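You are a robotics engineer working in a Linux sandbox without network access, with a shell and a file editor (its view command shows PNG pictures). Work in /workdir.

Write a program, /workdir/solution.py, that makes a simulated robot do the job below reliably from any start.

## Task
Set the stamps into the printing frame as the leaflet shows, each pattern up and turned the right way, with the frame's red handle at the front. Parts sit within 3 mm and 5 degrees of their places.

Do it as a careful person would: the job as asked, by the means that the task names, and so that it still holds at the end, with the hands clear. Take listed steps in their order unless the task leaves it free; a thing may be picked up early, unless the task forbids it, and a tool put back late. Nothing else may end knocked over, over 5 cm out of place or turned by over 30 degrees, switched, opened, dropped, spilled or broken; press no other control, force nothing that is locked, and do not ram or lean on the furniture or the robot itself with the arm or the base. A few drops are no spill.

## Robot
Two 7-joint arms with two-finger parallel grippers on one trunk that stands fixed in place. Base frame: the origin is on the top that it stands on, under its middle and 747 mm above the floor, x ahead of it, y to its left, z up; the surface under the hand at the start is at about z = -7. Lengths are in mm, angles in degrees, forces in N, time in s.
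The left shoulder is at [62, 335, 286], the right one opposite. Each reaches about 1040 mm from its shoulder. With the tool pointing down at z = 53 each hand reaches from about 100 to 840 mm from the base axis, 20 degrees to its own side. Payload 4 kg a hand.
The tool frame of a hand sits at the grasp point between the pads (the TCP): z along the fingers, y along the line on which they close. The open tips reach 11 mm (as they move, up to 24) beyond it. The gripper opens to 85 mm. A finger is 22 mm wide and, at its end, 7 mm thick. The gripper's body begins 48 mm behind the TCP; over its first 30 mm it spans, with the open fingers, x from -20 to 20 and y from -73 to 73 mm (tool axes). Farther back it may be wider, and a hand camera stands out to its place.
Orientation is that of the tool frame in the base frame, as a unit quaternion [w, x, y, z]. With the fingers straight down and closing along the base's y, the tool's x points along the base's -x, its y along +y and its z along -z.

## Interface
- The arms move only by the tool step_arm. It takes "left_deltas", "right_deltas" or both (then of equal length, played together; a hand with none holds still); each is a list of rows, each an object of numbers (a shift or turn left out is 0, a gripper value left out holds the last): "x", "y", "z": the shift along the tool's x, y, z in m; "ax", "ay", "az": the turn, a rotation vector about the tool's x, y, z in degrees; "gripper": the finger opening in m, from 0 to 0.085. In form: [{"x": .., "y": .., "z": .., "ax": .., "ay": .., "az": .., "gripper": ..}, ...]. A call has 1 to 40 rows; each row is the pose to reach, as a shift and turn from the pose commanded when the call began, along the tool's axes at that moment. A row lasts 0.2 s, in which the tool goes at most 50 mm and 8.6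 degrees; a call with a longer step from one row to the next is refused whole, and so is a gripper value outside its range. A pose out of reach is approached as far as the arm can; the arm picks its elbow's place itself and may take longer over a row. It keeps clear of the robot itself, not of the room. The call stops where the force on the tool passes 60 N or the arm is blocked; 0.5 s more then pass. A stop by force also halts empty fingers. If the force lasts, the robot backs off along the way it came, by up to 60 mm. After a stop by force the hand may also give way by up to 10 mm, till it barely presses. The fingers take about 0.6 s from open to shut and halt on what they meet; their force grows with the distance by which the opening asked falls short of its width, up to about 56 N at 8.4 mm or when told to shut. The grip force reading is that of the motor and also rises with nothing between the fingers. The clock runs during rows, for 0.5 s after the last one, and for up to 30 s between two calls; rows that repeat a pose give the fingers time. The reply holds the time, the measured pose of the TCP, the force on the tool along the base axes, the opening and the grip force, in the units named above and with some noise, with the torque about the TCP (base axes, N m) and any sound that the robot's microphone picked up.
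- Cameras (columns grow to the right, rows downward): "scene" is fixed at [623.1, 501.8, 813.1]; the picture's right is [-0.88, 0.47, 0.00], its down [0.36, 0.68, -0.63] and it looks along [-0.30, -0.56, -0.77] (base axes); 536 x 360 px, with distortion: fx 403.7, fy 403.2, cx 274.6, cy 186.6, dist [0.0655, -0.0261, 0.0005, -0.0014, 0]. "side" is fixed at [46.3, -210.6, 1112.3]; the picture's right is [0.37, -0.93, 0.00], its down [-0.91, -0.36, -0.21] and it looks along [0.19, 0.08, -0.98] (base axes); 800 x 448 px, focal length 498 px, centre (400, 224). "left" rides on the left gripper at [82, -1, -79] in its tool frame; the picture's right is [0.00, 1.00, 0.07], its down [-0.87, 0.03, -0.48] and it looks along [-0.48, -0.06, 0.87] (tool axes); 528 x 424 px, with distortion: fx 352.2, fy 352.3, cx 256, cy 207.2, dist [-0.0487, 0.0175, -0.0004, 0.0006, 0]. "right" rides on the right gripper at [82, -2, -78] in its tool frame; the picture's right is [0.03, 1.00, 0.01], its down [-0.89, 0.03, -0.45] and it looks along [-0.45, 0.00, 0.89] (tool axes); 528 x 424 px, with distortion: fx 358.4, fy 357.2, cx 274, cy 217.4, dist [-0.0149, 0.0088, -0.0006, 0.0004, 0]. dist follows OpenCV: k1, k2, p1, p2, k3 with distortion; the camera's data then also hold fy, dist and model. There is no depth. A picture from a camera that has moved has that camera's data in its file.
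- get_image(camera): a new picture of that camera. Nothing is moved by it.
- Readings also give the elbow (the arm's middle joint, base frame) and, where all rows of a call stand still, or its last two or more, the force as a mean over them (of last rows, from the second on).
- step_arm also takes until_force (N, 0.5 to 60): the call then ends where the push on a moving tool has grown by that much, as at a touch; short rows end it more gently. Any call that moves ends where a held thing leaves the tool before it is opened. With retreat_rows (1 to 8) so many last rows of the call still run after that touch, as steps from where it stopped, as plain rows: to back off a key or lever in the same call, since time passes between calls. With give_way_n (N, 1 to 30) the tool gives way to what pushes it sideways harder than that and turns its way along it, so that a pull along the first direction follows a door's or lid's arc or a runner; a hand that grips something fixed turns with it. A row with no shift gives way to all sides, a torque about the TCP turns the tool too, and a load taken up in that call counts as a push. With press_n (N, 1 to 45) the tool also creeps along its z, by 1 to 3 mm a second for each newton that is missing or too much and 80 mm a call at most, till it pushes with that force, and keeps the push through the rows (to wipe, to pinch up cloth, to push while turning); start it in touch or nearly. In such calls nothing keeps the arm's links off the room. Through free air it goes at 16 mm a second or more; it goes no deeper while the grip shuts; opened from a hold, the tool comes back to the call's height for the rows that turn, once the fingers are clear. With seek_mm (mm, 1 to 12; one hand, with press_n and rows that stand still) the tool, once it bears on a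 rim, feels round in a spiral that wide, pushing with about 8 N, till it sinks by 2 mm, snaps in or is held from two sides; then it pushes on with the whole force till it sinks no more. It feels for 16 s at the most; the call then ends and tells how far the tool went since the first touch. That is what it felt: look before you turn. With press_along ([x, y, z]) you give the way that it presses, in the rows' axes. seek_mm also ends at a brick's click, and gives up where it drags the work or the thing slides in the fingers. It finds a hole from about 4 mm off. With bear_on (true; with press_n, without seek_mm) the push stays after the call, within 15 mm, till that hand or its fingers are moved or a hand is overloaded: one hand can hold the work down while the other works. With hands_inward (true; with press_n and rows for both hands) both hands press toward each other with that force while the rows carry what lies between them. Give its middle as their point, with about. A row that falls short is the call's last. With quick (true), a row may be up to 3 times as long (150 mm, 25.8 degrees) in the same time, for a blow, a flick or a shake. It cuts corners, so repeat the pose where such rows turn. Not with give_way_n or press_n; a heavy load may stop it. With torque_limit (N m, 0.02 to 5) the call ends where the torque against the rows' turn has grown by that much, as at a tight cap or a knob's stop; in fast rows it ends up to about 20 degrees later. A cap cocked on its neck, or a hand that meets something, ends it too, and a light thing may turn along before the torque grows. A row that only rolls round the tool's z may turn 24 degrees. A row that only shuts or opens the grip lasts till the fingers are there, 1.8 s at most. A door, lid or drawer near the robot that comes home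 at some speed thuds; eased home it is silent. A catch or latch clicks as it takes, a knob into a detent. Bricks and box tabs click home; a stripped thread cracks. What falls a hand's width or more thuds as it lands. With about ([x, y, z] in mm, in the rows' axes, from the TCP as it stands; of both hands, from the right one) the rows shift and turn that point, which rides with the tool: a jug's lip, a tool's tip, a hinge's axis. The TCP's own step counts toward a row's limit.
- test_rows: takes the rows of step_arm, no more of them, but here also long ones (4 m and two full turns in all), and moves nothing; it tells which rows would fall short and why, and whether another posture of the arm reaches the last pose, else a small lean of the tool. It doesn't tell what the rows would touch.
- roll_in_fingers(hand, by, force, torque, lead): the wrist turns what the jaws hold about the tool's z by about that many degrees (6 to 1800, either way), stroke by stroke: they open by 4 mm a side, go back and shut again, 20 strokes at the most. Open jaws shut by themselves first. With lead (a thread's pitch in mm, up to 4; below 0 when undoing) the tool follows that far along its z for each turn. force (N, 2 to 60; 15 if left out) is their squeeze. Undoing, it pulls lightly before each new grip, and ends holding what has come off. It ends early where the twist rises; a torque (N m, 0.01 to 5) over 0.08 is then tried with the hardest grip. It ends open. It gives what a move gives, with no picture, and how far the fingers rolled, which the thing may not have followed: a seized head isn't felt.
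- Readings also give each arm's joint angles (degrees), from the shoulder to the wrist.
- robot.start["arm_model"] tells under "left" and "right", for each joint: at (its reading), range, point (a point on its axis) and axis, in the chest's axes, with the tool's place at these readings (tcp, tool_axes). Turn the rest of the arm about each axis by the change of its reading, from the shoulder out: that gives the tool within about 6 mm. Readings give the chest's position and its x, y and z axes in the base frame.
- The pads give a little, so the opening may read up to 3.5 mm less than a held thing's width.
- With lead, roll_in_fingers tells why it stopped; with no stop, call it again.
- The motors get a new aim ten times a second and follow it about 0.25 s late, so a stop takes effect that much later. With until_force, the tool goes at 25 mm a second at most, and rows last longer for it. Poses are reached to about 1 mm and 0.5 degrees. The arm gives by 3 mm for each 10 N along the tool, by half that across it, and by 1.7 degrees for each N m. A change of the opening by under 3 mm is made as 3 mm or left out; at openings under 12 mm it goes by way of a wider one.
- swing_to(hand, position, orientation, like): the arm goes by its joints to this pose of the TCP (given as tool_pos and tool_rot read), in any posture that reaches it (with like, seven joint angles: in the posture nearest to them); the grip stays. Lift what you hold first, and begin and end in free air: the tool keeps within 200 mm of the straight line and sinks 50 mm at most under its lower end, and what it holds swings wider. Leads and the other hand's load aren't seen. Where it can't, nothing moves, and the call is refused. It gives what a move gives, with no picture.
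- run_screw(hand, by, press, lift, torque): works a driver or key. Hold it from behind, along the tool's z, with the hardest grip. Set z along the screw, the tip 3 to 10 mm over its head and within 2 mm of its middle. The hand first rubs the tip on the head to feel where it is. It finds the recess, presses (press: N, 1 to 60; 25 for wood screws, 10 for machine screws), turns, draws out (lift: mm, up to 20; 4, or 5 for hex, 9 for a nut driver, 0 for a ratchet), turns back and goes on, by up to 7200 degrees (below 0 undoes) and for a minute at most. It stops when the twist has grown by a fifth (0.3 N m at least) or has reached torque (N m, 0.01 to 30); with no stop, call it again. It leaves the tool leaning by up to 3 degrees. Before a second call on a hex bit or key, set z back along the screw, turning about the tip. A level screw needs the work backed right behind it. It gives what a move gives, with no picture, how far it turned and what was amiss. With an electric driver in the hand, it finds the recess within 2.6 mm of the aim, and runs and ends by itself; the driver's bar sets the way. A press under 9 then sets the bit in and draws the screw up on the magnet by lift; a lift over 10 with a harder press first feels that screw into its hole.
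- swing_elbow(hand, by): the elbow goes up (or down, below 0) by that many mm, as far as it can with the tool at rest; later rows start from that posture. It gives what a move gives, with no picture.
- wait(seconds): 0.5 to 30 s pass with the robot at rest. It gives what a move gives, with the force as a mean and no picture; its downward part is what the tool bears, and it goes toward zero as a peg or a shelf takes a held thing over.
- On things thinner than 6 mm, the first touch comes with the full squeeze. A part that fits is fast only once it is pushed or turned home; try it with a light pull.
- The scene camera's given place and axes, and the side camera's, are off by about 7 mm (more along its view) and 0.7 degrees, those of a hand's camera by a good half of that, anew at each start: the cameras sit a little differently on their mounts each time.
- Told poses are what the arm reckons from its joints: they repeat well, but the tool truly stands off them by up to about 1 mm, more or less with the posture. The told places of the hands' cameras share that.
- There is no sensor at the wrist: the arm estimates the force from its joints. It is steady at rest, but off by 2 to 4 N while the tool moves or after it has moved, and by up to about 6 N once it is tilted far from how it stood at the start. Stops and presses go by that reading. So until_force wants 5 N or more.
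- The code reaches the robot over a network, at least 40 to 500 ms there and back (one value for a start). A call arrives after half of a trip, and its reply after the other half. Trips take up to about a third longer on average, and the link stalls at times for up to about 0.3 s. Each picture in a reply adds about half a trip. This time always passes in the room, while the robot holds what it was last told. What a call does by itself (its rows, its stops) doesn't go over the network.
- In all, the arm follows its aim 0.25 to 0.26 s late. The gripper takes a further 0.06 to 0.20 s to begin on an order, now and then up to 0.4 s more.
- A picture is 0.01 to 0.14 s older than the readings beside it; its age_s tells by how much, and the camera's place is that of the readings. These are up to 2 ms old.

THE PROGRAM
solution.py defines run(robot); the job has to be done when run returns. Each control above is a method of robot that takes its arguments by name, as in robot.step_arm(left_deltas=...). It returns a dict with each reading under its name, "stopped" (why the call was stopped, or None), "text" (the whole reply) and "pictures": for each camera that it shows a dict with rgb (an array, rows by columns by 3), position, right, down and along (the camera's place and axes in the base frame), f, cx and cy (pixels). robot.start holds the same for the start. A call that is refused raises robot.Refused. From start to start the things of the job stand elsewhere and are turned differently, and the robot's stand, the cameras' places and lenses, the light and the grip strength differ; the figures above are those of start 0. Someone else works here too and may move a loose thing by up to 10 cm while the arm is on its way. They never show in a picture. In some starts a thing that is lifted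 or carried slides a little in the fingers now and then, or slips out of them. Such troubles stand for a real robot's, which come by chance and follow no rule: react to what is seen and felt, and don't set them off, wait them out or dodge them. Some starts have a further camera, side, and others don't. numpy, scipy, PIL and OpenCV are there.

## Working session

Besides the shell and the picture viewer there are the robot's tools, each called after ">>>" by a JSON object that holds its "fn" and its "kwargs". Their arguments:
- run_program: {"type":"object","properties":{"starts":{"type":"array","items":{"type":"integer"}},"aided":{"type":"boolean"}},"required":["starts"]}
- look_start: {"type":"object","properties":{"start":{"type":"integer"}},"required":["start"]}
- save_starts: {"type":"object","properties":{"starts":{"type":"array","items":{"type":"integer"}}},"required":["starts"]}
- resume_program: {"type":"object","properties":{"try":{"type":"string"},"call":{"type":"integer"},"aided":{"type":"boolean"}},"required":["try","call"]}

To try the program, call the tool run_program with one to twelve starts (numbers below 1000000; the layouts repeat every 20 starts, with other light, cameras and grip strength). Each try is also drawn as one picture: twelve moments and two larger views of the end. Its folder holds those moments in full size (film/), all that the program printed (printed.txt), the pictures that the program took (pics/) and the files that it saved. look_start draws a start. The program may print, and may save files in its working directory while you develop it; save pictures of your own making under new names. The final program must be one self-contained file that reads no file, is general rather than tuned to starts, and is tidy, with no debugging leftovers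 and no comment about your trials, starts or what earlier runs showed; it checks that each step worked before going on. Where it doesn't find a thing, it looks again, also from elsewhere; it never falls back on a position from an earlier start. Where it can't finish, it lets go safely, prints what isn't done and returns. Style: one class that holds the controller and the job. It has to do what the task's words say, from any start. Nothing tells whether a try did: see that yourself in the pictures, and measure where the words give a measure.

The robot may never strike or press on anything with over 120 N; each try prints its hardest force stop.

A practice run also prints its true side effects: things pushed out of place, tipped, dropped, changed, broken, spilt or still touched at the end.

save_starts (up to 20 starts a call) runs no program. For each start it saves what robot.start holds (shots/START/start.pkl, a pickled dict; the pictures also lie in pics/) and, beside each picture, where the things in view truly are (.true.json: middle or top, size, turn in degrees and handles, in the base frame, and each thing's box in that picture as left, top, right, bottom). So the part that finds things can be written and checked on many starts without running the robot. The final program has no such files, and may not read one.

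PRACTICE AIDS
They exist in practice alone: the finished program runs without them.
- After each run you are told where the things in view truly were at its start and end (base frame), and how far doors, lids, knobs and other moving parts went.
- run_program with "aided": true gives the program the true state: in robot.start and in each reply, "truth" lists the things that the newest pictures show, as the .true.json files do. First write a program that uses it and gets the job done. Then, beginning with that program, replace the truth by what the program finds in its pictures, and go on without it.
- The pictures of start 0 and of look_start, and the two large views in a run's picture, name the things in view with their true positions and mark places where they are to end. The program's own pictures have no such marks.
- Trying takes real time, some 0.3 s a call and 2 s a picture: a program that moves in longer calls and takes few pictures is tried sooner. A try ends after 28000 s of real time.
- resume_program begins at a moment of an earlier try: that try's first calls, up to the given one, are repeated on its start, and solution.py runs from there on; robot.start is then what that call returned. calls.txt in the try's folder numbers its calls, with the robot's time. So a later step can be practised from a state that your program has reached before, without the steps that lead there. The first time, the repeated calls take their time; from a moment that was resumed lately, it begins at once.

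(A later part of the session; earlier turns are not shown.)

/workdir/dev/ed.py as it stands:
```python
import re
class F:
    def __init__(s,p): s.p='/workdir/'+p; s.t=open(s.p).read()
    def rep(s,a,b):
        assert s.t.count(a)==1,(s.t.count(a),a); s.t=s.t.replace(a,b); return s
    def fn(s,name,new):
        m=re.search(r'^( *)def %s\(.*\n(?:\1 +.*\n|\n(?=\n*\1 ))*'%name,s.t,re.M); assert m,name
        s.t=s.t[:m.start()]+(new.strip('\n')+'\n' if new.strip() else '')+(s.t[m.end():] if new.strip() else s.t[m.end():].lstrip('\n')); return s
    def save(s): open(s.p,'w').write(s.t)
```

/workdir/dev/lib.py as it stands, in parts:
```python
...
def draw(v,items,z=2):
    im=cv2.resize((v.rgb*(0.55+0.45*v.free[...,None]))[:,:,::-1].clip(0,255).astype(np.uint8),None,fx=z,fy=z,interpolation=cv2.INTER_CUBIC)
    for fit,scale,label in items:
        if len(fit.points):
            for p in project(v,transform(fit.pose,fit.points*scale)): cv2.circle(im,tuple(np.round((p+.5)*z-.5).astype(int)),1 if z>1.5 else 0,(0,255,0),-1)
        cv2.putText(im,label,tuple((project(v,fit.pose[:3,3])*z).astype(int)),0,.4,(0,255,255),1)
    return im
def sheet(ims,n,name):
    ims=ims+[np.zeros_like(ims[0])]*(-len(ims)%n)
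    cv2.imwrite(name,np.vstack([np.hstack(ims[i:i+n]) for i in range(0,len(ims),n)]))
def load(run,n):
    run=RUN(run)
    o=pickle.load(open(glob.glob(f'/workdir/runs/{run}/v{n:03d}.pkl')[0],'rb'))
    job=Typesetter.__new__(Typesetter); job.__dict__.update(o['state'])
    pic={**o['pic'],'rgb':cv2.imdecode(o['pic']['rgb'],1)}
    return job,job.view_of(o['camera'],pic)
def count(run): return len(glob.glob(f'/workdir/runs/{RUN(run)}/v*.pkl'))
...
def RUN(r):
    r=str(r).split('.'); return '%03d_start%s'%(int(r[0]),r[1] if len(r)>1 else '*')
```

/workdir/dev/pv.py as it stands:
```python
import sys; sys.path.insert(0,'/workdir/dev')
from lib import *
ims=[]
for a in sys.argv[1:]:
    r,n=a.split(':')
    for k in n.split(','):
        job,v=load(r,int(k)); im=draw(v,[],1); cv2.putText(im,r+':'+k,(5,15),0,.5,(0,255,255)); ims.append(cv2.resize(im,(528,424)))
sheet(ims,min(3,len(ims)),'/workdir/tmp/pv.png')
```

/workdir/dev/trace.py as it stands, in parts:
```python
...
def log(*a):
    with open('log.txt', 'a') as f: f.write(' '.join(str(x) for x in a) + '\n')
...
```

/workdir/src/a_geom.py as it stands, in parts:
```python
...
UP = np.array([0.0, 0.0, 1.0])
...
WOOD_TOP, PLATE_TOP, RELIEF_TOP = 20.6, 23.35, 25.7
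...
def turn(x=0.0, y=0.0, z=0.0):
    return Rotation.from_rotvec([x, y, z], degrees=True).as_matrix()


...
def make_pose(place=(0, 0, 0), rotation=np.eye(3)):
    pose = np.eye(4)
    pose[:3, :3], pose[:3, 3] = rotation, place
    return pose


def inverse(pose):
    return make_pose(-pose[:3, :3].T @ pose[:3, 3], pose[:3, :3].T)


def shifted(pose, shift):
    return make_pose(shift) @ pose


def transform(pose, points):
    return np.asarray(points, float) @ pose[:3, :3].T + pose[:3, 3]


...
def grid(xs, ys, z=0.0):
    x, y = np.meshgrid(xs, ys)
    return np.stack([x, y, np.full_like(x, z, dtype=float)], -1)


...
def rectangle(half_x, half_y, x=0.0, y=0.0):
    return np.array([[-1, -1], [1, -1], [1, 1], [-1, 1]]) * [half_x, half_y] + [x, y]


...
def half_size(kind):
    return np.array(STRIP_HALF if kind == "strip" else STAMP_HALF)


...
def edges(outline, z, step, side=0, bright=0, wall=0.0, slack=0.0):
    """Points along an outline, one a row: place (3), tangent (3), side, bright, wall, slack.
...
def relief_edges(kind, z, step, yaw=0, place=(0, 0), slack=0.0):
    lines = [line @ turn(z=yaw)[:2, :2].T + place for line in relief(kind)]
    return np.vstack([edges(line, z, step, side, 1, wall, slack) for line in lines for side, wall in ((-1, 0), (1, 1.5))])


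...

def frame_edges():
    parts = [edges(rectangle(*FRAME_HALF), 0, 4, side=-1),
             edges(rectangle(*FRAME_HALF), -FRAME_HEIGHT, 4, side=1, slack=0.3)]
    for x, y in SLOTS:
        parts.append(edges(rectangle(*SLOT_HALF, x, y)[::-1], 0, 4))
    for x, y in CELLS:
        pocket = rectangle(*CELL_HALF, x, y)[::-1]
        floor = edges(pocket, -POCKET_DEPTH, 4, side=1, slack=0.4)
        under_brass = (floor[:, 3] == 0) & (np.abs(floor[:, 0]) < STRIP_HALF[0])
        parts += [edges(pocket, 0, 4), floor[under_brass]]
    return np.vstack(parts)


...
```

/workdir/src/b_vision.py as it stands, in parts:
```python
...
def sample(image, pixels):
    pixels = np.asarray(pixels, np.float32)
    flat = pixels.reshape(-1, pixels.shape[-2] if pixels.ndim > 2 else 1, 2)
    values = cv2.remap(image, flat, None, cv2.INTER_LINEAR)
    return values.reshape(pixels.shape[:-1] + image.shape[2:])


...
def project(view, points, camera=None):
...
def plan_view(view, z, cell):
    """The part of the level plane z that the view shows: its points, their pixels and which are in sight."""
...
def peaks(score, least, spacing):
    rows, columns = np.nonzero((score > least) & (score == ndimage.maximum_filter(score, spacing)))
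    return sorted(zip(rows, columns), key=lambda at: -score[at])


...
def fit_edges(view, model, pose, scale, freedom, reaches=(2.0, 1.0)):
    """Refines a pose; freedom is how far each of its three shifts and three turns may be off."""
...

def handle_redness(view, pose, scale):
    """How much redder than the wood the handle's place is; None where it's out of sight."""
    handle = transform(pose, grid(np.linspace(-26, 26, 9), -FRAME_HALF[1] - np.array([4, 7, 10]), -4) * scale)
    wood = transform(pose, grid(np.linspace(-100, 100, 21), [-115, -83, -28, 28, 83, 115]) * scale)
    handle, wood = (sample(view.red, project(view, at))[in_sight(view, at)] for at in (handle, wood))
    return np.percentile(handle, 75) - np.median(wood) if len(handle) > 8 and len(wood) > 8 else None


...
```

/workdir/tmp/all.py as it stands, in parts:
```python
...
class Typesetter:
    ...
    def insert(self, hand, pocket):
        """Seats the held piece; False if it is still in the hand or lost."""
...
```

>>> {"fn": "run_program", "kwargs": {"starts": [0,1,4,7,10,15], "aided": true}}

```text
start 0: the program ran to its end; ended at 398 s after 224 calls; force stops 0; side effects: none; picture: runs/017_start0/film.png
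truly, at the start (base frame, mm): printing frame middle [367.0, -41.0, 4.0], turned -93.0 degrees; chevron stamp middle [325.0, 121.0, 5.0], turned -180.0 degrees; chevron stamp middle [385.0, 214.0, 5.0], turned 147.0 degrees; diamond stamp middle [293.0, 205.0, 5.0], turned 80.0 degrees; chevron stamp middle [132.0, -21.0, 5.0], turned 159.0 degrees; chevron stamp middle [283.0, -341.0, 5.0], turned -88.0 degrees; cross stamp middle [352.0, -350.0, 5.0], turned -166.0 degrees; bar stamp middle [133.0, 156.0, 5.0], turned 175.0 degrees; dot stamp middle [345.0, -245.0, 5.0], turned -136.0 degrees; bar stamp middle [305.0, -412.0, 5.0], turned 8.0 degrees; cross stamp middle [426.0, -330.0, 5.0], turned 3.0 degrees; bar stamp middle [404.0, 126.0, 5.0], turned -50.0 degrees; chevron stamp middle [281.0, -236.0, 5.0], turned -38.0 degrees; diamond stamp middle [364.0, 277.0, 5.0], turned 88.0 degrees; chevron stamp middle [451.0, -223.0, 5.0], turned -10.0 degrees; bar stamp middle [220.0, 155.0, 5.0], turned 176.0 degrees
truly, at the end (base frame, mm): printing frame middle [366.0, -42.0, 4.0], turned -94.0 degrees; chevron stamp middle [423.0, -83.0, 20.0], turned 86.0 degrees; chevron stamp middle [437.0, 5.0, 34.0], turned 177.0 degrees; diamond stamp middle [425.0, -45.0, 20.0], turned 87.0 degrees; chevron stamp middle [330.0, -91.0, 28.0], turned 121.0 degrees; chevron stamp middle [283.0, -341.0, 5.0], turned -88.0 degrees; cross stamp middle [345.0, -207.0, 5.0], turned 171.0 degrees; bar stamp middle [208.0, 91.0, 5.0], turned 179.0 degrees; dot stamp middle [360.0, -247.0, 10.0], turned 145.0 degrees; bar stamp middle [325.0, -161.0, 10.0], turned -3.0 degrees; cross stamp middle [402.0, -11.0, 36.0], turned 55.0 degrees; bar stamp middle [374.0, -3.0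, 20.0], turned -94.0 degrees; chevron stamp middle [281.0, -236.0, 5.0], turned -38.0 degrees; diamond stamp middle [330.0, 131.0, 5.0], turned -178.0 degrees; chevron stamp middle [346.0, -50.0, 28.0], turned 91.0 degrees; bar stamp middle [248.0, 204.0, 5.0], turned 175.0 degrees
[('ch', 119), ('do', 90), ('ba', 90), ('cr', 38), ('di', 180), ('ch', 180)]

start 1: the program ran to its end; ended at 353 s after 201 calls; force stops 0; side effects: print block was dropped, not set down; picture: runs/017_start1/film.png
truly, at the start (base frame, mm): printing frame middle [320.0, -42.0, 12.0], turned -96.0 degrees; chevron stamp middle [162.0, -277.0, 13.0], turned -176.0 degrees; chevron stamp middle [374.0, 127.0, 13.0], turned -125.0 degrees; diamond stamp middle [328.0, 301.0, 13.0], turned 65.0 degrees; chevron stamp middle [293.0, 226.0, 13.0], turned -178.0 degrees; chevron stamp middle [328.0, -323.0, 13.0], turned -113.0 degrees; cross stamp middle [295.0, 133.0, 13.0], turned -88.0 degrees; bar stamp middle [227.0, 304.0, 13.0], turned -176.0 degrees; dot stamp middle [326.0, -220.0, 13.0], turned -142.0 degrees; bar stamp middle [352.0, 230.0, 13.0], turned -16.0 degrees; cross stamp middle [292.0, -376.0, 13.0], turned -29.0 degrees; bar stamp middle [178.0, 186.0, 13.0], turned -100.0 degrees; chevron stamp middle [224.0, -302.0, 13.0], turned -117.0 degrees; diamond stamp middle [101.0, 112.0, 13.0], turned 69.0 degrees; chevron stamp middle [240.0, -202.0, 13.0], turned 3.0 degrees; bar stamp middle [76.0, -97.0, 13.0], turned 173.0 degrees
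truly, at the end (base frame, mm): printing frame middle [341.0, -53.0, 12.0], turned -101.0 degrees; chevron stamp middle [162.0, -277.0, 13.0], turned -176.0 degrees; chevron stamp middle [318.0, 16.0, 38.0], turned -14.0 degrees; diamond stamp middle [383.0, 189.0, 13.0], turned -48.0 degrees; chevron stamp middle [412.0, -10.0, 38.0], turned 112.0 degrees; chevron stamp middle [367.0, -277.0, 13.0], turned 2.0 degrees; cross stamp middle [312.0, 107.0, 13.0], turned -73.0 degrees; bar stamp middle [256.0, -19.0, 38.0], turned -11.0 degrees; dot stamp middle [342.0, -99.0, 38.0], turned -114.0 degrees; bar stamp middle [356.0, -12.0, 30.0], turned -101.0 degrees; cross stamp middle [297.0, -115.0, 47.0], turned 108.0 degrees; bar stamp middle [284.0, -60.0, 38.0], turned -71.0 degrees; chevron stamp middle [224.0, -302.0, 13.0], turned -117.0 degrees; diamond stamp middle [358.0, -55.0, 39.0], turned 1.0 degrees; chevron stamp middle [238.0, -202.0, 13.0], turned 2.0 degrees; bar stamp middle [76.0, -97.0, 13.0], turned 173.0 degrees
[('di', 180), ('ch', 180), ('do', 8), ('cr', 44), ('di', 26)]

start 4: the program ran to its end; ended at 370 s after 195 calls; force stops 0; side effects: none; picture: runs/017_start4/film.png
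truly, at the start (base frame, mm): printing frame middle [279.0, -39.0, 6.0], turned -100.0 degrees; chevron stamp middle [175.0, -291.0, 7.0], turned -176.0 degrees; chevron stamp middle [96.0, 131.0, 7.0], turned 123.0 degrees; diamond stamp middle [302.0, -274.0, 7.0], turned 65.0 degrees; chevron stamp middle [260.0, -337.0, 7.0], turned -81.0 degrees; chevron stamp middle [322.0, -220.0, 7.0], turned -98.0 degrees; cross stamp middle [185.0, 246.0, 7.0], turned -87.0 degrees; bar stamp middle [67.0, -235.0, 7.0], turned -133.0 degrees; dot stamp middle [152.0, -185.0, 7.0], turned 66.0 degrees; bar stamp middle [372.0, 310.0, 7.0], turned -26.0 degrees; cross stamp middle [235.0, 130.0, 7.0], turned -20.0 degrees; bar stamp middle [308.0, 119.0, 7.0], turned -64.0 degrees; chevron stamp middle [375.0, 129.0, 7.0], turned 94.0 degrees; diamond stamp middle [223.0, 312.0, 7.0], turned 94.0 degrees; chevron stamp middle [223.0, -189.0, 7.0], turned -15.0 degrees; bar stamp middle [365.0, 235.0, 7.0], turned 164.0 degrees
truly, at the end (base frame, mm): printing frame middle [278.0, -38.0, 6.0], turned -100.0 degrees; chevron stamp middle [317.0, -136.0, 32.0], turned 118.0 degrees; chevron stamp middle [96.0, 131.0, 7.0], turned 123.0 degrees; diamond stamp middle [313.0, -181.0, 13.0], turned -42.0 degrees; chevron stamp middle [243.0, -86.0, 32.0], turned -20.0 degrees; chevron stamp middle [326.0, -78.0, 32.0], turned -58.0 degrees; cross stamp middle [185.0, 246.0, 7.0], turned -87.0 degrees; bar stamp middle [67.0, -235.0, 7.0], turned -133.0 degrees; dot stamp middle [157.0, -167.0, 7.0], turned 150.0 degrees; bar stamp middle [242.0, 91.0, 30.0], turned -11.0 degrees; cross stamp middle [233.0, 140.0, 7.0], turned -14.0 degrees; bar stamp middle [307.0, 132.0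, 7.0], turned -69.0 degrees; chevron stamp middle [375.0, 129.0, 7.0], turned 93.0 degrees; diamond stamp middle [223.0, 312.0, 7.0], turned 94.0 degrees; chevron stamp middle [223.0, -189.0, 7.0], turned -15.0 degrees; bar stamp middle [291.0, 1.0, 24.0], turned 80.0 degrees
[('di', 90), ('ba', 24)]

start 7: the program ran to its end; ended at 299 s after 182 calls; force stops 0; side effects: none; picture: runs/017_start7/film.png
truly, at the start (base frame, mm): printing frame middle [304.0, -7.0, 5.0], turned -88.0 degrees; chevron stamp middle [257.0, 153.0, 6.0], turned -160.0 degrees; chevron stamp middle [133.0, -222.0, 6.0], turned -175.0 degrees; diamond stamp middle [81.0, -167.0, 6.0], turned 81.0 degrees; chevron stamp middle [254.0, 224.0, 6.0], turned -176.0 degrees; chevron stamp middle [329.0, -348.0, 6.0], turned -80.0 degrees; cross stamp middle [318.0, -287.0, 6.0], turned -62.0 degrees; bar stamp middle [130.0, 27.0, 6.0], turned 167.0 degrees; dot stamp middle [318.0, 244.0, 6.0], turned 2.0 degrees; bar stamp middle [58.0, 161.0, 6.0], turned 36.0 degrees; cross stamp middle [288.0, -199.0, 6.0], turned 11.0 degrees; bar stamp middle [358.0, -217.0, 6.0], turned -74.0 degrees; chevron stamp middle [331.0, 159.0, 6.0], turned -95.0 degrees; diamond stamp middle [82.0, 235.0, 6.0], turned -71.0 degrees; chevron stamp middle [519.0, -257.0, 6.0], turned 14.0 degrees; bar stamp middle [140.0, 292.0, 6.0], turned -173.0 degrees
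truly, at the end (base frame, mm): printing frame middle [298.0, -37.0, 5.0], turned -88.0 degrees; chevron stamp middle [244.0, 184.0, 6.0], turned -159.0 degrees; chevron stamp middle [133.0, -222.0, 6.0], turned -175.0 degrees; diamond stamp middle [81.0, -167.0, 6.0], turned 81.0 degrees; chevron stamp middle [254.0, 227.0, 6.0], turned -176.0 degrees; chevron stamp middle [368.0, -229.0, 6.0], turned 72.0 degrees; cross stamp middle [292.0, -34.0, 31.0], turned -1.0 degrees; bar stamp middle [309.0, -84.0, 33.0], turned 0.0 degrees; dot stamp middle [295.0, 250.0, 6.0], turned 14.0 degrees; bar stamp middle [187.0, 35.0, 31.0], turned 70.0 degrees; cross stamp middle [305.0, -181.0, 6.0], turned -99.0 degrees; bar stamp middle [303.0, 5.0, 23.0], turned -88.0 degrees; chevron stamp middle [266.0, 132.0, 12.0], turned -107.0 degrees; diamond stamp middle [82.0, 235.0, 6.0], turned -71.0 degrees; chevron stamp middle [356.0, -80.0, 31.0], turned -3.0 degrees; bar stamp middle [140.0, 292.0, 6.0], turned -173.0 degrees
[('ch', 180), ('ba', 87), ('ch', 90)]

start 10: the program ran to its end; ended at 424 s after 224 calls; force stops 0; side effects: none; picture: runs/017_start10/film.png
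truly, at the start (base frame, mm): printing frame middle [341.0, 9.0, 6.0], turned -89.0 degrees; chevron stamp middle [361.0, 158.0, 7.0], turned -83.0 degrees; chevron stamp middle [273.0, 250.0, 7.0], turned -159.0 degrees; diamond stamp middle [367.0, 243.0, 7.0], turned 97.0 degrees; chevron stamp middle [220.0, -181.0, 7.0], turned -164.0 degrees; chevron stamp middle [369.0, 323.0, 7.0], turned -161.0 degrees; cross stamp middle [227.0, -357.0, 7.0], turned -110.0 degrees; bar stamp middle [139.0, 257.0, 7.0], turned 142.0 degrees; dot stamp middle [300.0, -169.0, 7.0], turned -11.0 degrees; bar stamp middle [125.0, 65.0, 7.0], turned -26.0 degrees; cross stamp middle [149.0, -253.0, 7.0], turned 65.0 degrees; bar stamp middle [151.0, 125.0, 7.0], turned -79.0 degrees; chevron stamp middle [386.0, -261.0, 7.0], turned 100.0 degrees; diamond stamp middle [113.0, -158.0, 7.0], turned 80.0 degrees; chevron stamp middle [201.0, -281.0, 7.0], turned 33.0 degrees; bar stamp middle [254.0, 184.0, 7.0], turned 54.0 degrees
truly, at the end (base frame, mm): printing frame middle [341.0, 10.0, 6.0], turned -89.0 degrees; chevron stamp middle [401.0, 90.0, 23.0], turned -89.0 degrees; chevron stamp middle [296.0, 229.0, 7.0], turned -11.0 degrees; diamond stamp middle [367.0, 243.0, 7.0], turned 97.0 degrees; chevron stamp middle [241.0, -67.0, 31.0], turned -81.0 degrees; chevron stamp middle [431.0, 195.0, 12.0], turned -56.0 degrees; cross stamp middle [227.0, -357.0, 7.0], turned -110.0 degrees; bar stamp middle [275.0, 69.0, 38.0], turned -113.0 degrees; dot stamp middle [320.0, -21.0, 36.0], turned 172.0 degrees; bar stamp middle [262.0, 31.0, 31.0], turned -9.0 degrees; cross stamp middle [149.0, -253.0, 7.0], turned 65.0 degrees; bar stamp middle [158.0, 126.0,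 7.0], turned -79.0 degrees; chevron stamp middle [401.0, -70.0, 32.0], turned 80.0 degrees; diamond stamp middle [113.0, -158.0, 7.0], turned 80.0 degrees; chevron stamp middle [262.0, -19.0, 31.0], turned 1.0 degrees; bar stamp middle [347.0, 49.0, 23.0], turned 91.0 degrees
[('ch', 90), ('ba', 33), ('do', 90), ('ch', 90)]

start 15: the program ran to its end; ended at 323 s after 199 calls; force stops 0; side effects: none; picture: runs/017_start15/film.png
truly, at the start (base frame, mm): printing frame middle [332.0, -9.0, 5.0], turned -86.0 degrees; chevron stamp middle [240.0, -262.0, 6.0], turned -171.0 degrees; chevron stamp middle [112.0, 252.0, 6.0], turned 150.0 degrees; diamond stamp middle [296.0, -169.0, 6.0], turned 71.0 degrees; chevron stamp middle [248.0, 184.0, 6.0], turned -173.0 degrees; chevron stamp middle [125.0, -136.0, 6.0], turned -155.0 degrees; cross stamp middle [280.0, 137.0, 6.0], turned -179.0 degrees; bar stamp middle [301.0, -233.0, 6.0], turned -171.0 degrees; dot stamp middle [169.0, 163.0, 6.0], turned 15.0 degrees; bar stamp middle [355.0, -206.0, 6.0], turned -10.0 degrees; cross stamp middle [260.0, -352.0, 6.0], turned -6.0 degrees; bar stamp middle [333.0, 179.0, 6.0], turned -58.0 degrees; chevron stamp middle [351.0, -295.0, 6.0], turned -98.0 degrees; diamond stamp middle [279.0, 320.0, 6.0], turned 108.0 degrees; chevron stamp middle [353.0, 271.0, 6.0], turned -26.0 degrees; bar stamp middle [212.0, 293.0, 6.0], turned 135.0 degrees
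truly, at the end (base frame, mm): printing frame middle [331.0, -9.0, 5.0], turned -86.0 degrees; chevron stamp middle [253.0, -188.0, 6.0], turned -164.0 degrees; chevron stamp middle [112.0, 252.0, 6.0], turned 150.0 degrees; diamond stamp middle [372.0, -43.0, 29.0], turned 26.0 degrees; chevron stamp middle [227.0, 132.0, 11.0], turned -15.0 degrees; chevron stamp middle [243.0, -96.0, 29.0], turned 150.0 degrees; cross stamp middle [332.0, 68.0, 21.0], turned -176.0 degrees; bar stamp middle [278.0, -237.0, 6.0], turned -163.0 degrees; dot stamp middle [169.0, 163.0, 6.0], turned 15.0 degrees; bar stamp middle [357.0, -206.0, 6.0], turned -7.0 degrees; cross stamp middle [287.0, -198.0, 11.0], turned 82.0 degrees; bar stamp middle [300.0, 132.0, 26.0], turned -71.0 degrees; chevron stamp middle [297.0, 0.0, 29.0], turned 1.0 degrees; diamond stamp middle [279.0, 320.0, 6.0], turned 108.0 degrees; chevron stamp middle [311.0, 167.0, 6.0], turned -23.0 degrees; bar stamp middle [212.0, 293.0, 6.0], turned 135.0 degrees
[('ch', 90), ('cr', 90), ('ba', 90)]
```

```bash
cd /workdir && python - <<'E'
import sys,os; sys.path.insert(0,'dev')
from lib import *
a=[]
for s in (0,1,4,7,10,15):
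    n=count(f'17.{s}'); a.append(f'17.{s}:{n-5},{n-4}'); print(s,n)
os.system('python dev/pv.py '+' '.join(a))
E
```

```text
0 28
1 22
4 22
7 22
10 25
15 22
```

View /workdir/tmp/pv.png

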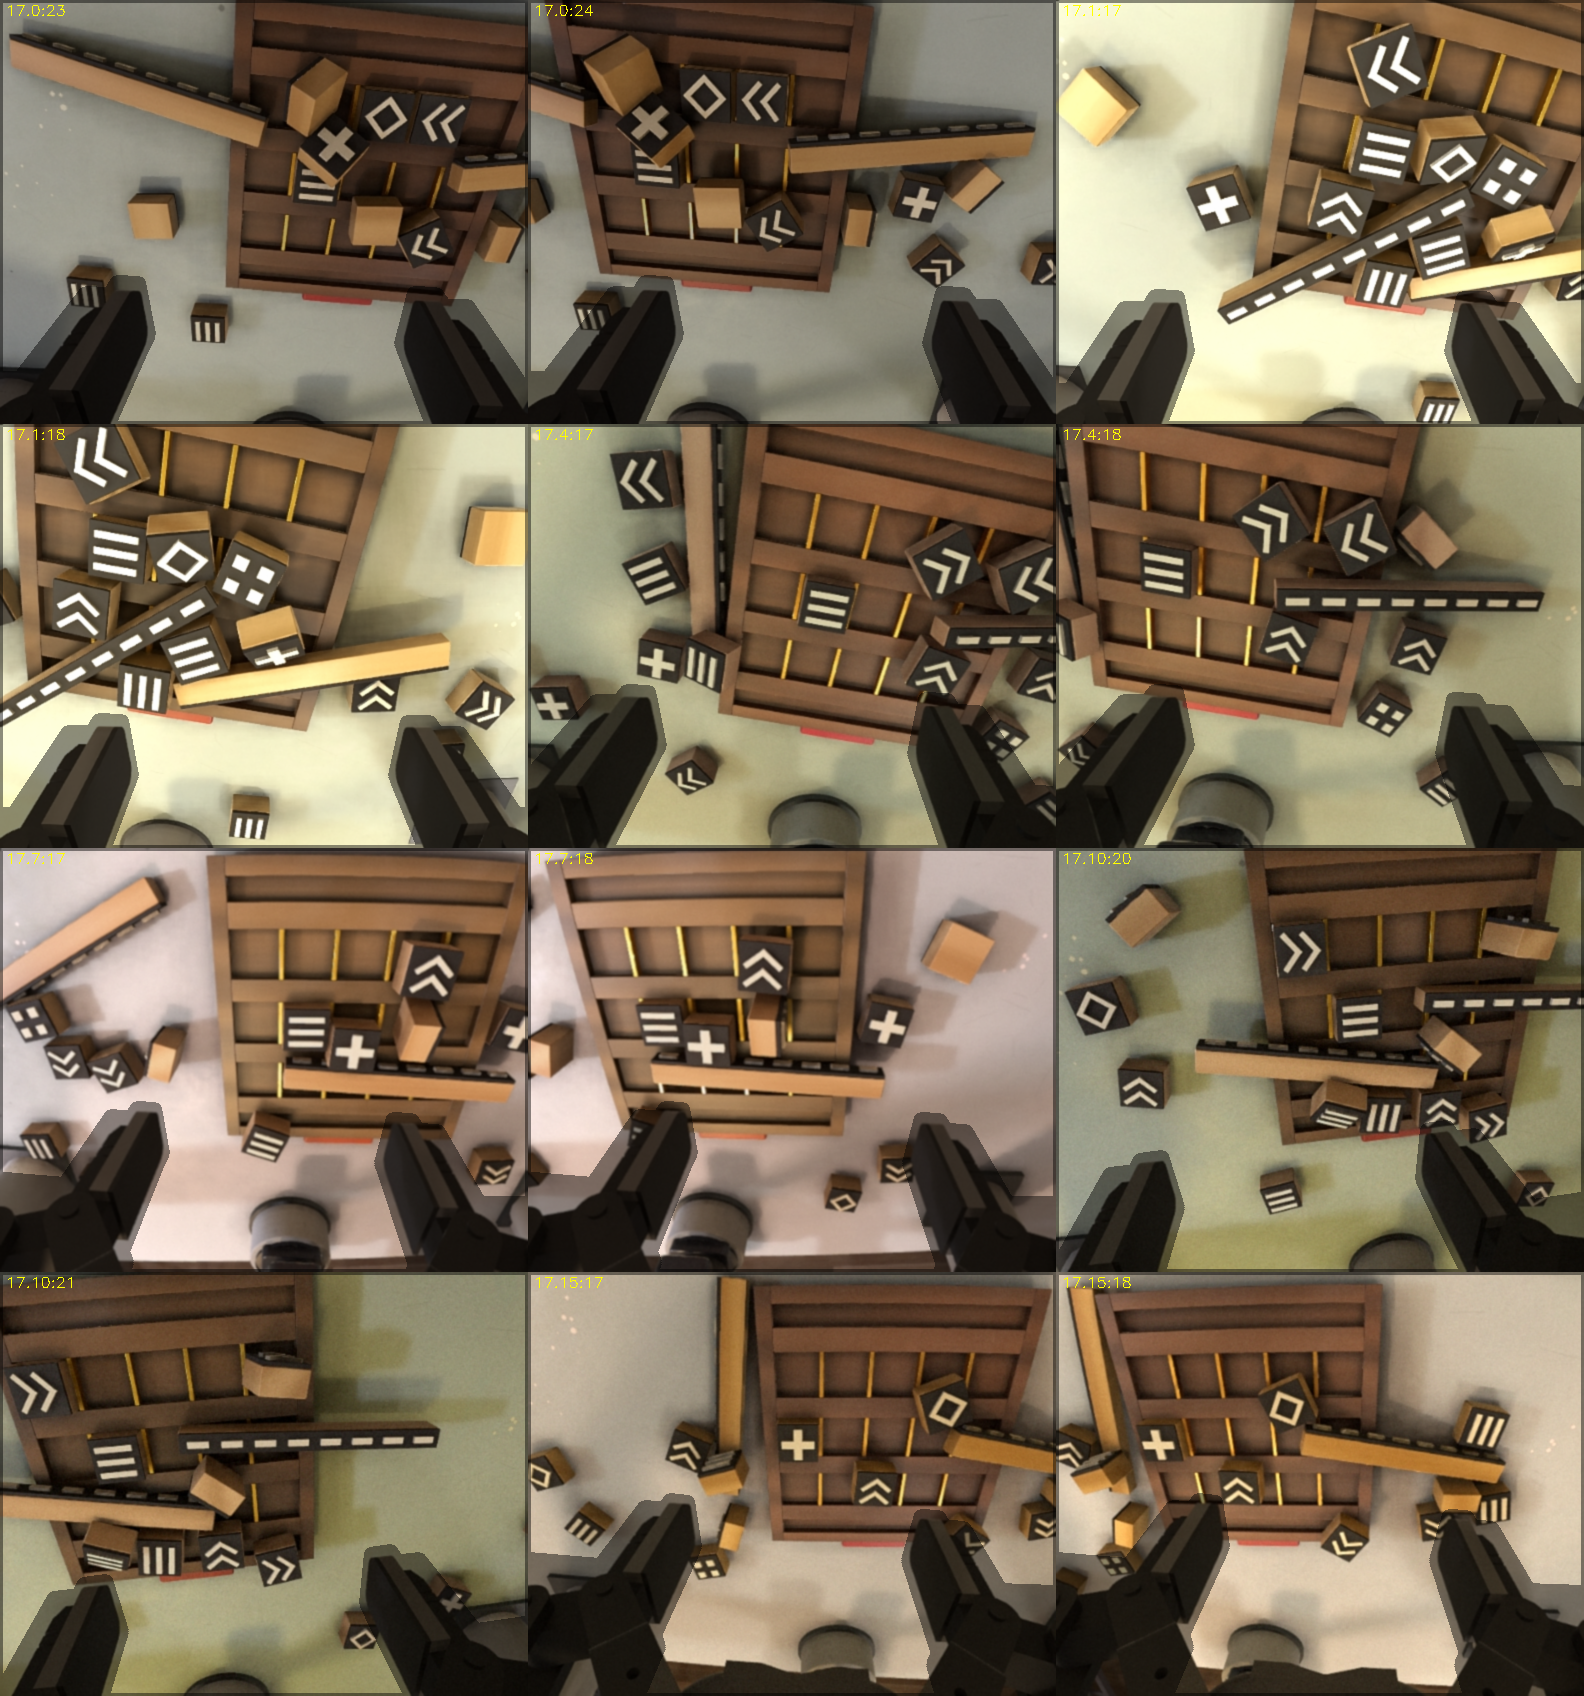

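```bash
cd /workdir && for d in runs/01[0-36]_start*; do awk -v d=$d '/^pick /{n++; k=$2} /DROPPED|SLID/{printf "%s lift %d %s %s\n", d, n, k, $1}' $d/log.txt; done | sed 's/runs.//' | awk '{a[$1]=a[$1]" "$3":"substr($4,1,2)":"substr($5,1,1)} END{for(k in a) print k,a[k]}' | sort; grep -c . src/*.py; wc -c src/*.py
```

```text
012_start18  2:ch:S 5:di:S 13:ch:S 16:st:S
012_start3  3:ch:S
012_start7  9:do:S 18:st:D
013_start1  4:di:D 11:cr:S
013_start5  2:ch:D 4:di:D 5:di:S 15:di:S 19:st:D 21:st:S
013_start6  4:ch:S 6:cr:S 14:ch:S
013_start8  3:ch:S 11:ch:D
013_start9  12:di:D
016_start15  1:ch:S 11:ba:S 13:di:S
016_start21  3:di:D 4:di:S 7:ch:S
016_start8  1:di:S 4:ch:S
src/a_geom.py:150
src/b_vision.py:365
src/c_room.py:76
src/d_job.py:676
 8525 src/a_geom.py
23416 src/b_vision.py
 4625 src/c_room.py
42302 src/d_job.py
78868 total
```

```bash
cd /workdir && cp -r src tmp/src_before_topple && cd dev && python - <<'E'
from ed import *
f=F('src/a_geom.py')
f.rep('''def frame_edges():''','''def faces(low, high):
    """A box's faces, the top first: each as a pose with z outward, and the box's half size in those axes."""
    middle, half = np.add(low, high) / 2, np.subtract(high, low) / 2
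    for rotation in (turn(), turn(x=90), turn(x=180), turn(x=-90), turn(y=90), turn(y=-90)):
        size = np.abs(half @ rotation)
        yield make_pose(middle + size[2] * rotation[:, 2], rotation), size


def block_edges(kind, eye):
    """The edges of a piece in any pose that an eye at this place in the piece's frame sees."""
    x, y = half_size(kind)
    wood = list(faces((-x, -y, 0), (x, y, WOOD_TOP)))
    parts = []
    for number, (face, half) in enumerate(wood):
        sight = eye - face[:3, 3]
        if sight @ face[:3, 2] > 0.12 * np.linalg.norm(sight):
            rows = edges(rectangle(*half[:2]), 0, 2.5, slack=0.3)
            rows[:, :3], rows[:, 3:6] = transform(face, rows[:, :3]), rows[:, 3:6] @ face[:3, :3].T
            rows[:, 7] = rows[:, 2] > WOOD_TOP - 0.1
            parts.append(rows if number else relief_edges(kind, RELIEF_TOP, 2.5)[:0])
    return np.vstack(parts)


def frame_edges():''').save()
f=F('src/b_vision.py')
f.rep('''def handle_redness(''','''def woodness(view):
    """Brightness wherever the view is warmer in colour than the table, and 0 elsewhere."""
    warmth = np.log((view.rgb[..., 0] + 8) / (view.rgb[..., 2] + 8))
    table = np.percentile(warmth[view.grey > np.median(view.grey)], 25)
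    return (view.rgb[..., 1] * np.clip((warmth - table - 0.08) / 0.22, 0, 1)).astype(np.float32)


def fallen_guesses(view, kind, floor, scale):
    """Rough poses of a piece on its side or face, wherever the plan view has a patch of pale wood that size."""
    cell, guesses, wood = 2.0, [], woodness(view)
    x, y = half_size(kind)
    for face, half in list(faces((-x, -y, 0), (x, y, WOOD_TOP)))[1:2 if kind == "strip" else 3]:
        points, pixels, seen = plan_view(view, floor + 2 * half[2] * scale, cell * scale)
        plan = cv2.morphologyEx(sample(wood, pixels) * seen, cv2.MORPH_OPEN, np.ones((3, 3)))
        span = np.arange(-x - 16, x + 17, cell)
        yaws, scores = np.arange(0, 180, 200 / x), []
        for yaw in yaws:
            out = (np.abs(grid(span, span) @ turn(z=yaw)) - half)[..., :2].max(2)
            inside, ring = out < -1, (out > 1) & (out < 7)
            scores.append(cv2.filter2D(plan, -1, inside / inside.sum() - 0.7 * ring / ring.sum()))
        best, choice = np.max(scores, 0), np.argmax(scores, 0)
        for at, flip in itertools.product(peaks(best, max(20, 0.6 * best.max()), 15)[:4], (0, 180)):
            top = make_pose(points[at], turn(z=yaws[choice[at]] + flip))
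            guesses.append(top @ inverse(make_pose(face[:3, 3] * scale, face[:3, :3])))
    return guesses


def fit_fallen(view, kind, pose, scale):
    """Fits a piece that lies near this pose, tilted any way, by the edges of its block."""
    middle, fits = transform(pose, WOOD_TOP / 2 * scale * UP), []
    along = (-7, 0, 7) if kind == "strip" else (-25, 0, 25)
    for roll, pitch in itertools.product((-25, 0, 25), along):
        tilt = turn(*roll * pose[:3, 0] + pitch * np.cross(UP, pose[:3, 0]))
        fit = Record(pose=make_pose(middle, tilt) @ shifted(pose, -middle))
        for reaches in ((5.0,), (3.0,), (1.5,)):
            model = block_edges(kind, transform(inverse(fit.pose), view.camera[:3, 3]) / scale)
            fit = fit_edges(view, model, fit.pose, scale, (8, 8, 8, 12, 12, 12), reaches)
        fits.append(fit)
    return fits


def handle_redness(''').save()
E
cat > t20.py <<'E'
import sys; sys.path.insert(0,'/workdir/dev')
from lib import *
from multiprocessing import Pool
cv2.setNumThreads(1)
def truth(r):
    T={}
    for n in range(count(r)-5,count(r)+1):
        t=pickle.load(open(f'/workdir/runs/{RUN(r)}/v{n:03d}.pkl','rb'))['truth']
        for x in (t['things'] if isinstance(t,dict) else t):
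            if 'stamp' in x['name']: T[tuple(x['centre'])]=x
    return list(T.values())
def one(a):
    r,n=a; job,v=load(r,n); out=[]; t=time.time()
    for kind in ('dot','strip'):
        for rise in (0,22):
            for g in fallen_guesses(v,kind,job.table+rise,job.scale):
                out.append((kind,g,fit_fallen(v,kind,g,job.scale)))
    return a,out,time.time()-t
if __name__=='__main__':
    A=[(f'17.{s}',n) for s in (0,1,4,7,10,15) for n in range(count(f'17.{s}')-5,count(f'17.{s}')+1)]
    R=Pool(2).map(one,A); pickle.dump(R,open('/workdir/tmp/fallen.pkl','wb')); print(np.mean([r[2] for r in R]))
    ims=[]
    for (r,n),out,_ in R[::3]:
        job,v=load(r,n); best=[]
        for f in sorted((f for k,g,F in out for f in F),key=lambda f:-f.quality):
            c=transform(f.pose,[0,0,10])
            if f.quality>0.6 and f.shown>.5 and all(np.linalg.norm(project(v,c)-project(v,transform(b.pose,[0,0,10])))>25 for b in best): best.append(f)
        ims.append(draw(v,[(f,job.scale,'%.2f t%.0f'%(f.quality,np.degrees(np.arccos(f.pose[2,2])))) for f in best],1))
    sheet(ims,3,'/workdir/tmp/a.png')
E
export OMP_NUM_THREADS=1 OPENBLAS_NUM_THREADS=1; time python t20.py
```

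```text
multiprocessing.pool.RemoteTraceback: 
"""
Traceback (most recent call last):
  File "/workdir/dev/t20.py", line 17, in one
    out.append((kind,g,fit_fallen(v,kind,g,job.scale)))
                       ~~~~~~~~~~^^^^^^^^^^^^^^^^^^^^
  File "/workdir/tmp/all.py", line 547, in fit_fallen
    fit = fit_edges(view, model, fit.pose, scale, (8, 8, 8, 12, 12, 12), reaches)
  File "/workdir/tmp/all.py", line 367, in fit_edges
    seen = edge_profiles(view, model, pose, scale, reach)
  File "/workdir/tmp/all.py", line 315, in edge_profiles
    keep = wanted & in_sight(view, points)
                    ~~~~~~~~^^^^^^^^^^^^^^
  File "/workdir/tmp/all.py", line 272, in in_sight
    return sample(view.free, project(view, points)) > 0.99
           ~~~~~~^^^^^^^^^^^^^^^^^^^^^^^^^^^^^^^^^^
  File "/workdir/tmp/all.py", line 238, in sample
    values = cv2.remap(image, flat, None, cv2.INTER_LINEAR)
cv2.error: OpenCV(4.12.0) /io/opencv/modules/imgproc/src/imgwarp.cpp:1703: error: (-215:Assertion failed) !_map1.empty() in function 'remap'

"""

The above exception was the direct cause of the following exception:

Traceback (most recent call last):
  File "/workdir/dev/t20.py", line 21, in <module>
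    R=Pool(2).map(one,A); pickle.dump(R,open('/workdir/tmp/fallen.pkl','wb')); print(np.mean([r[2] for r in R]))
cv2.error: OpenCV(4.12.0) /io/opencv/modules/imgproc/src/imgwarp.cpp:1703: error: (-215:Assertion failed) !_map1.empty() in function 'remap'


real	0m50.494s
user	1m31.748s
sys	0m0.982s
```

View /workdir/tmp/a.png

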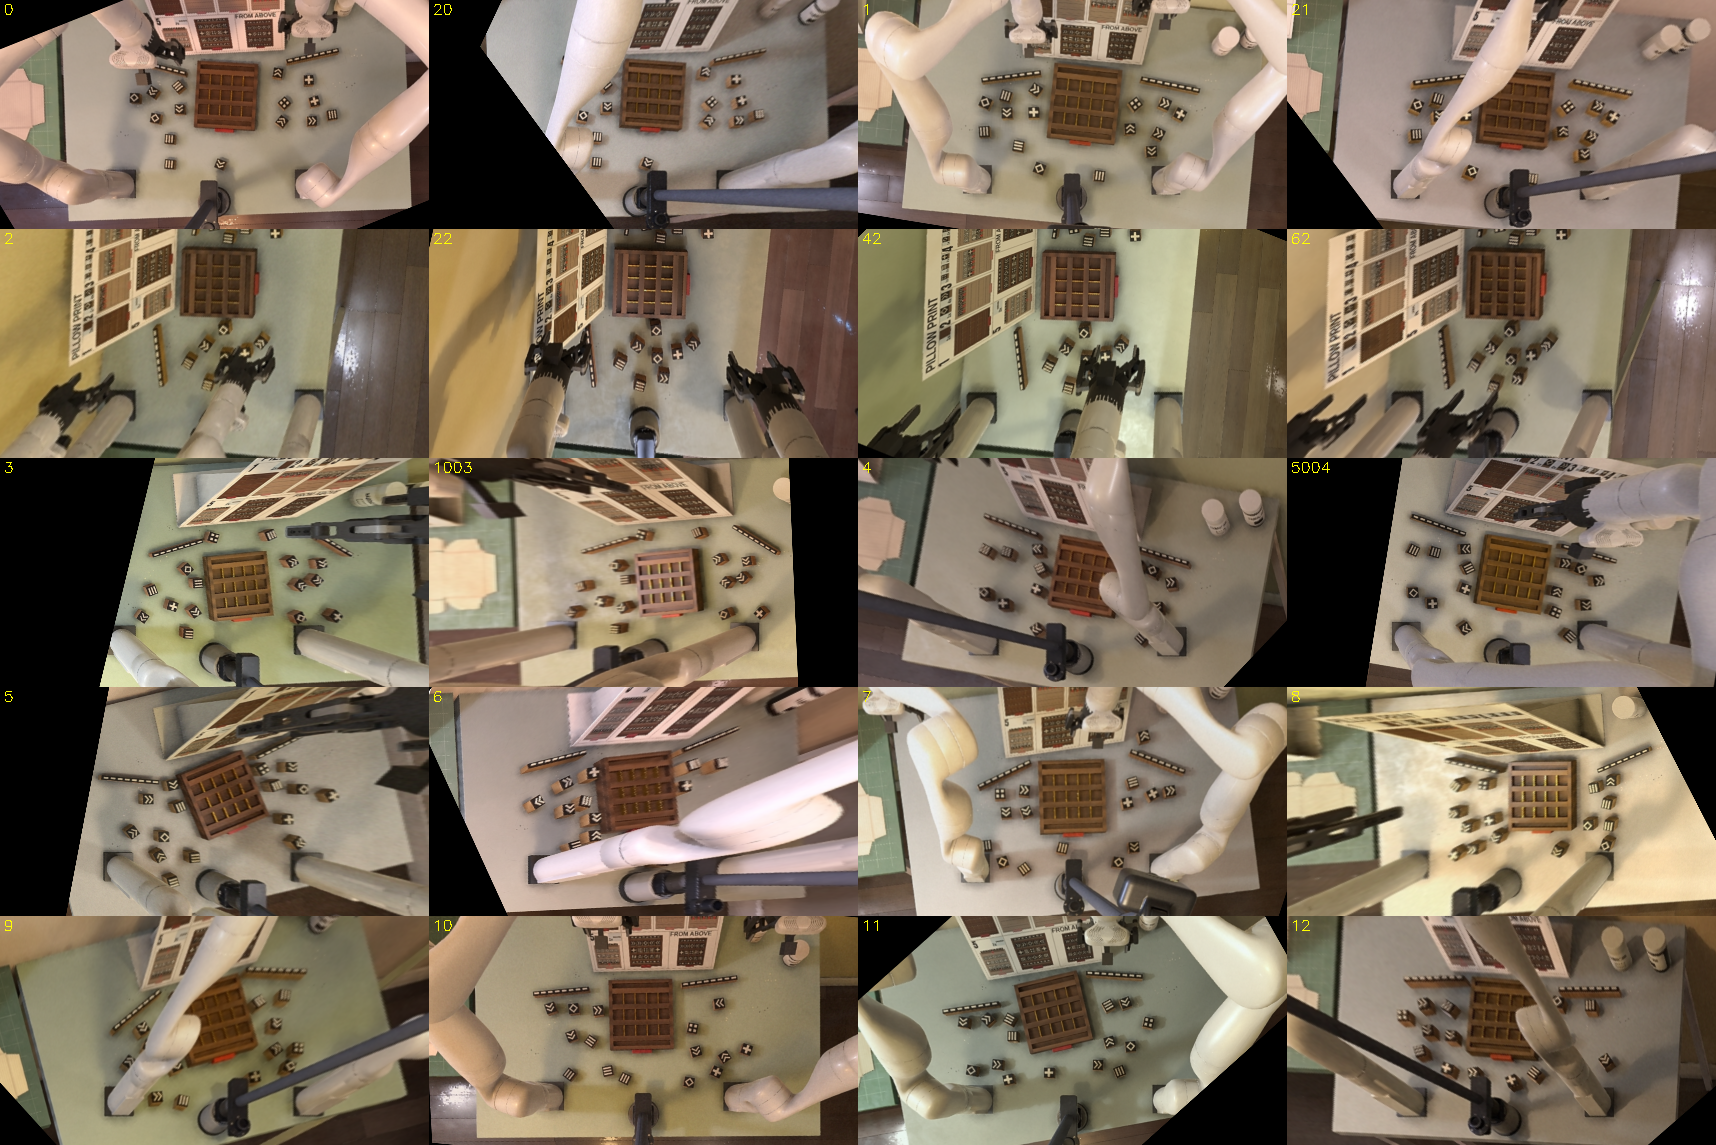

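```bash
cd /workdir/dev && python - <<'E'
from ed import *
f=F('src/a_geom.py')
f.fn('block_edges','''
def block_faces(kind, eye):
    """The faces of a piece's wooden block that show to an eye at this place in the piece's frame."""
    x, y = half_size(kind)
    return [(face, half) for face, half in faces((-x, -y, 0), (x, y, WOOD_TOP))
            if (eye - face[:3, 3]) @ face[:3, 2] > 0.12 * np.linalg.norm(eye)]


def block_edges(kind, eye):
    parts = []
    for face, half in block_faces(kind, eye):
        rows = edges(rectangle(*half[:2]), 0, 2.5, slack=0.3)
        rows[:, :3], rows[:, 3:6] = transform(face, rows[:, :3]), rows[:, 3:6] @ face[:3, :3].T
        rows[:, 7] = (rows[:, 2] > WOOD_TOP - 0.1) * (face[2, 2] < 0.5)
        parts.append(rows)
    return np.vstack(parts)
''').save()
f=F('src/b_vision.py')
f.rep('''        fits.append(fit)
    return fits
''','''        shown = block_faces(kind, transform(inverse(fit.pose), view.camera[:3, 3]) / scale)
        face, half = max(shown, key=lambda item: fit.pose[2] @ item[0][:, 2])
        top = transform(face, grid(*(np.linspace(2 - size, size - 2, int(size)) for size in half[:2])))
        low, high = np.percentile(sample(wood, project(view, transform(fit.pose, top * scale))), [5, 90])
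        seam = model[model[:, 7] > 0, :3]
        fit.even, fit.wood, fit.dark = low / (high + 5), low, -1
        if len(seam):
            plate, block = (np.median(sample(view.grey, project(view, transform(fit.pose, (seam + z * UP) * scale)))) for z in (1.5, -2.5))
            fit.dark = plate / (block + 1)
        fits.append(fit)
    return fits
''').rep('''    middle, fits = transform(pose, WOOD_TOP / 2 * scale * UP), []''','''    middle, wood, fits = transform(pose, WOOD_TOP / 2 * scale * UP), woodness(view), []''').save()
E
python - <<'E'
s=open('/workdir/dev/t20.py').read()
s=s.replace("if f.quality>0.6 and","if f.quality>0.6 and f.even>0.6 and").replace("'%.2f t%.0f'%(f.quality,np.degrees(np.arccos(f.pose[2,2])))","'%.0f t%.0f e%.0f d%.0f'%(100*f.quality,np.degrees(np.arccos(f.pose[2,2])),100*f.even,100*f.dark)").replace("tmp/a.png","tmp/fallen.png")
open('/workdir/dev/t20.py','w').write(s)
E
export OMP_NUM_THREADS=1 OPENBLAS_NUM_THREADS=1; time python t20.py 2>&1 | tail -5
```

```text
3.8706385095914206
real	1m15.224s
user	2m18.546s
sys	0m1.509s
```

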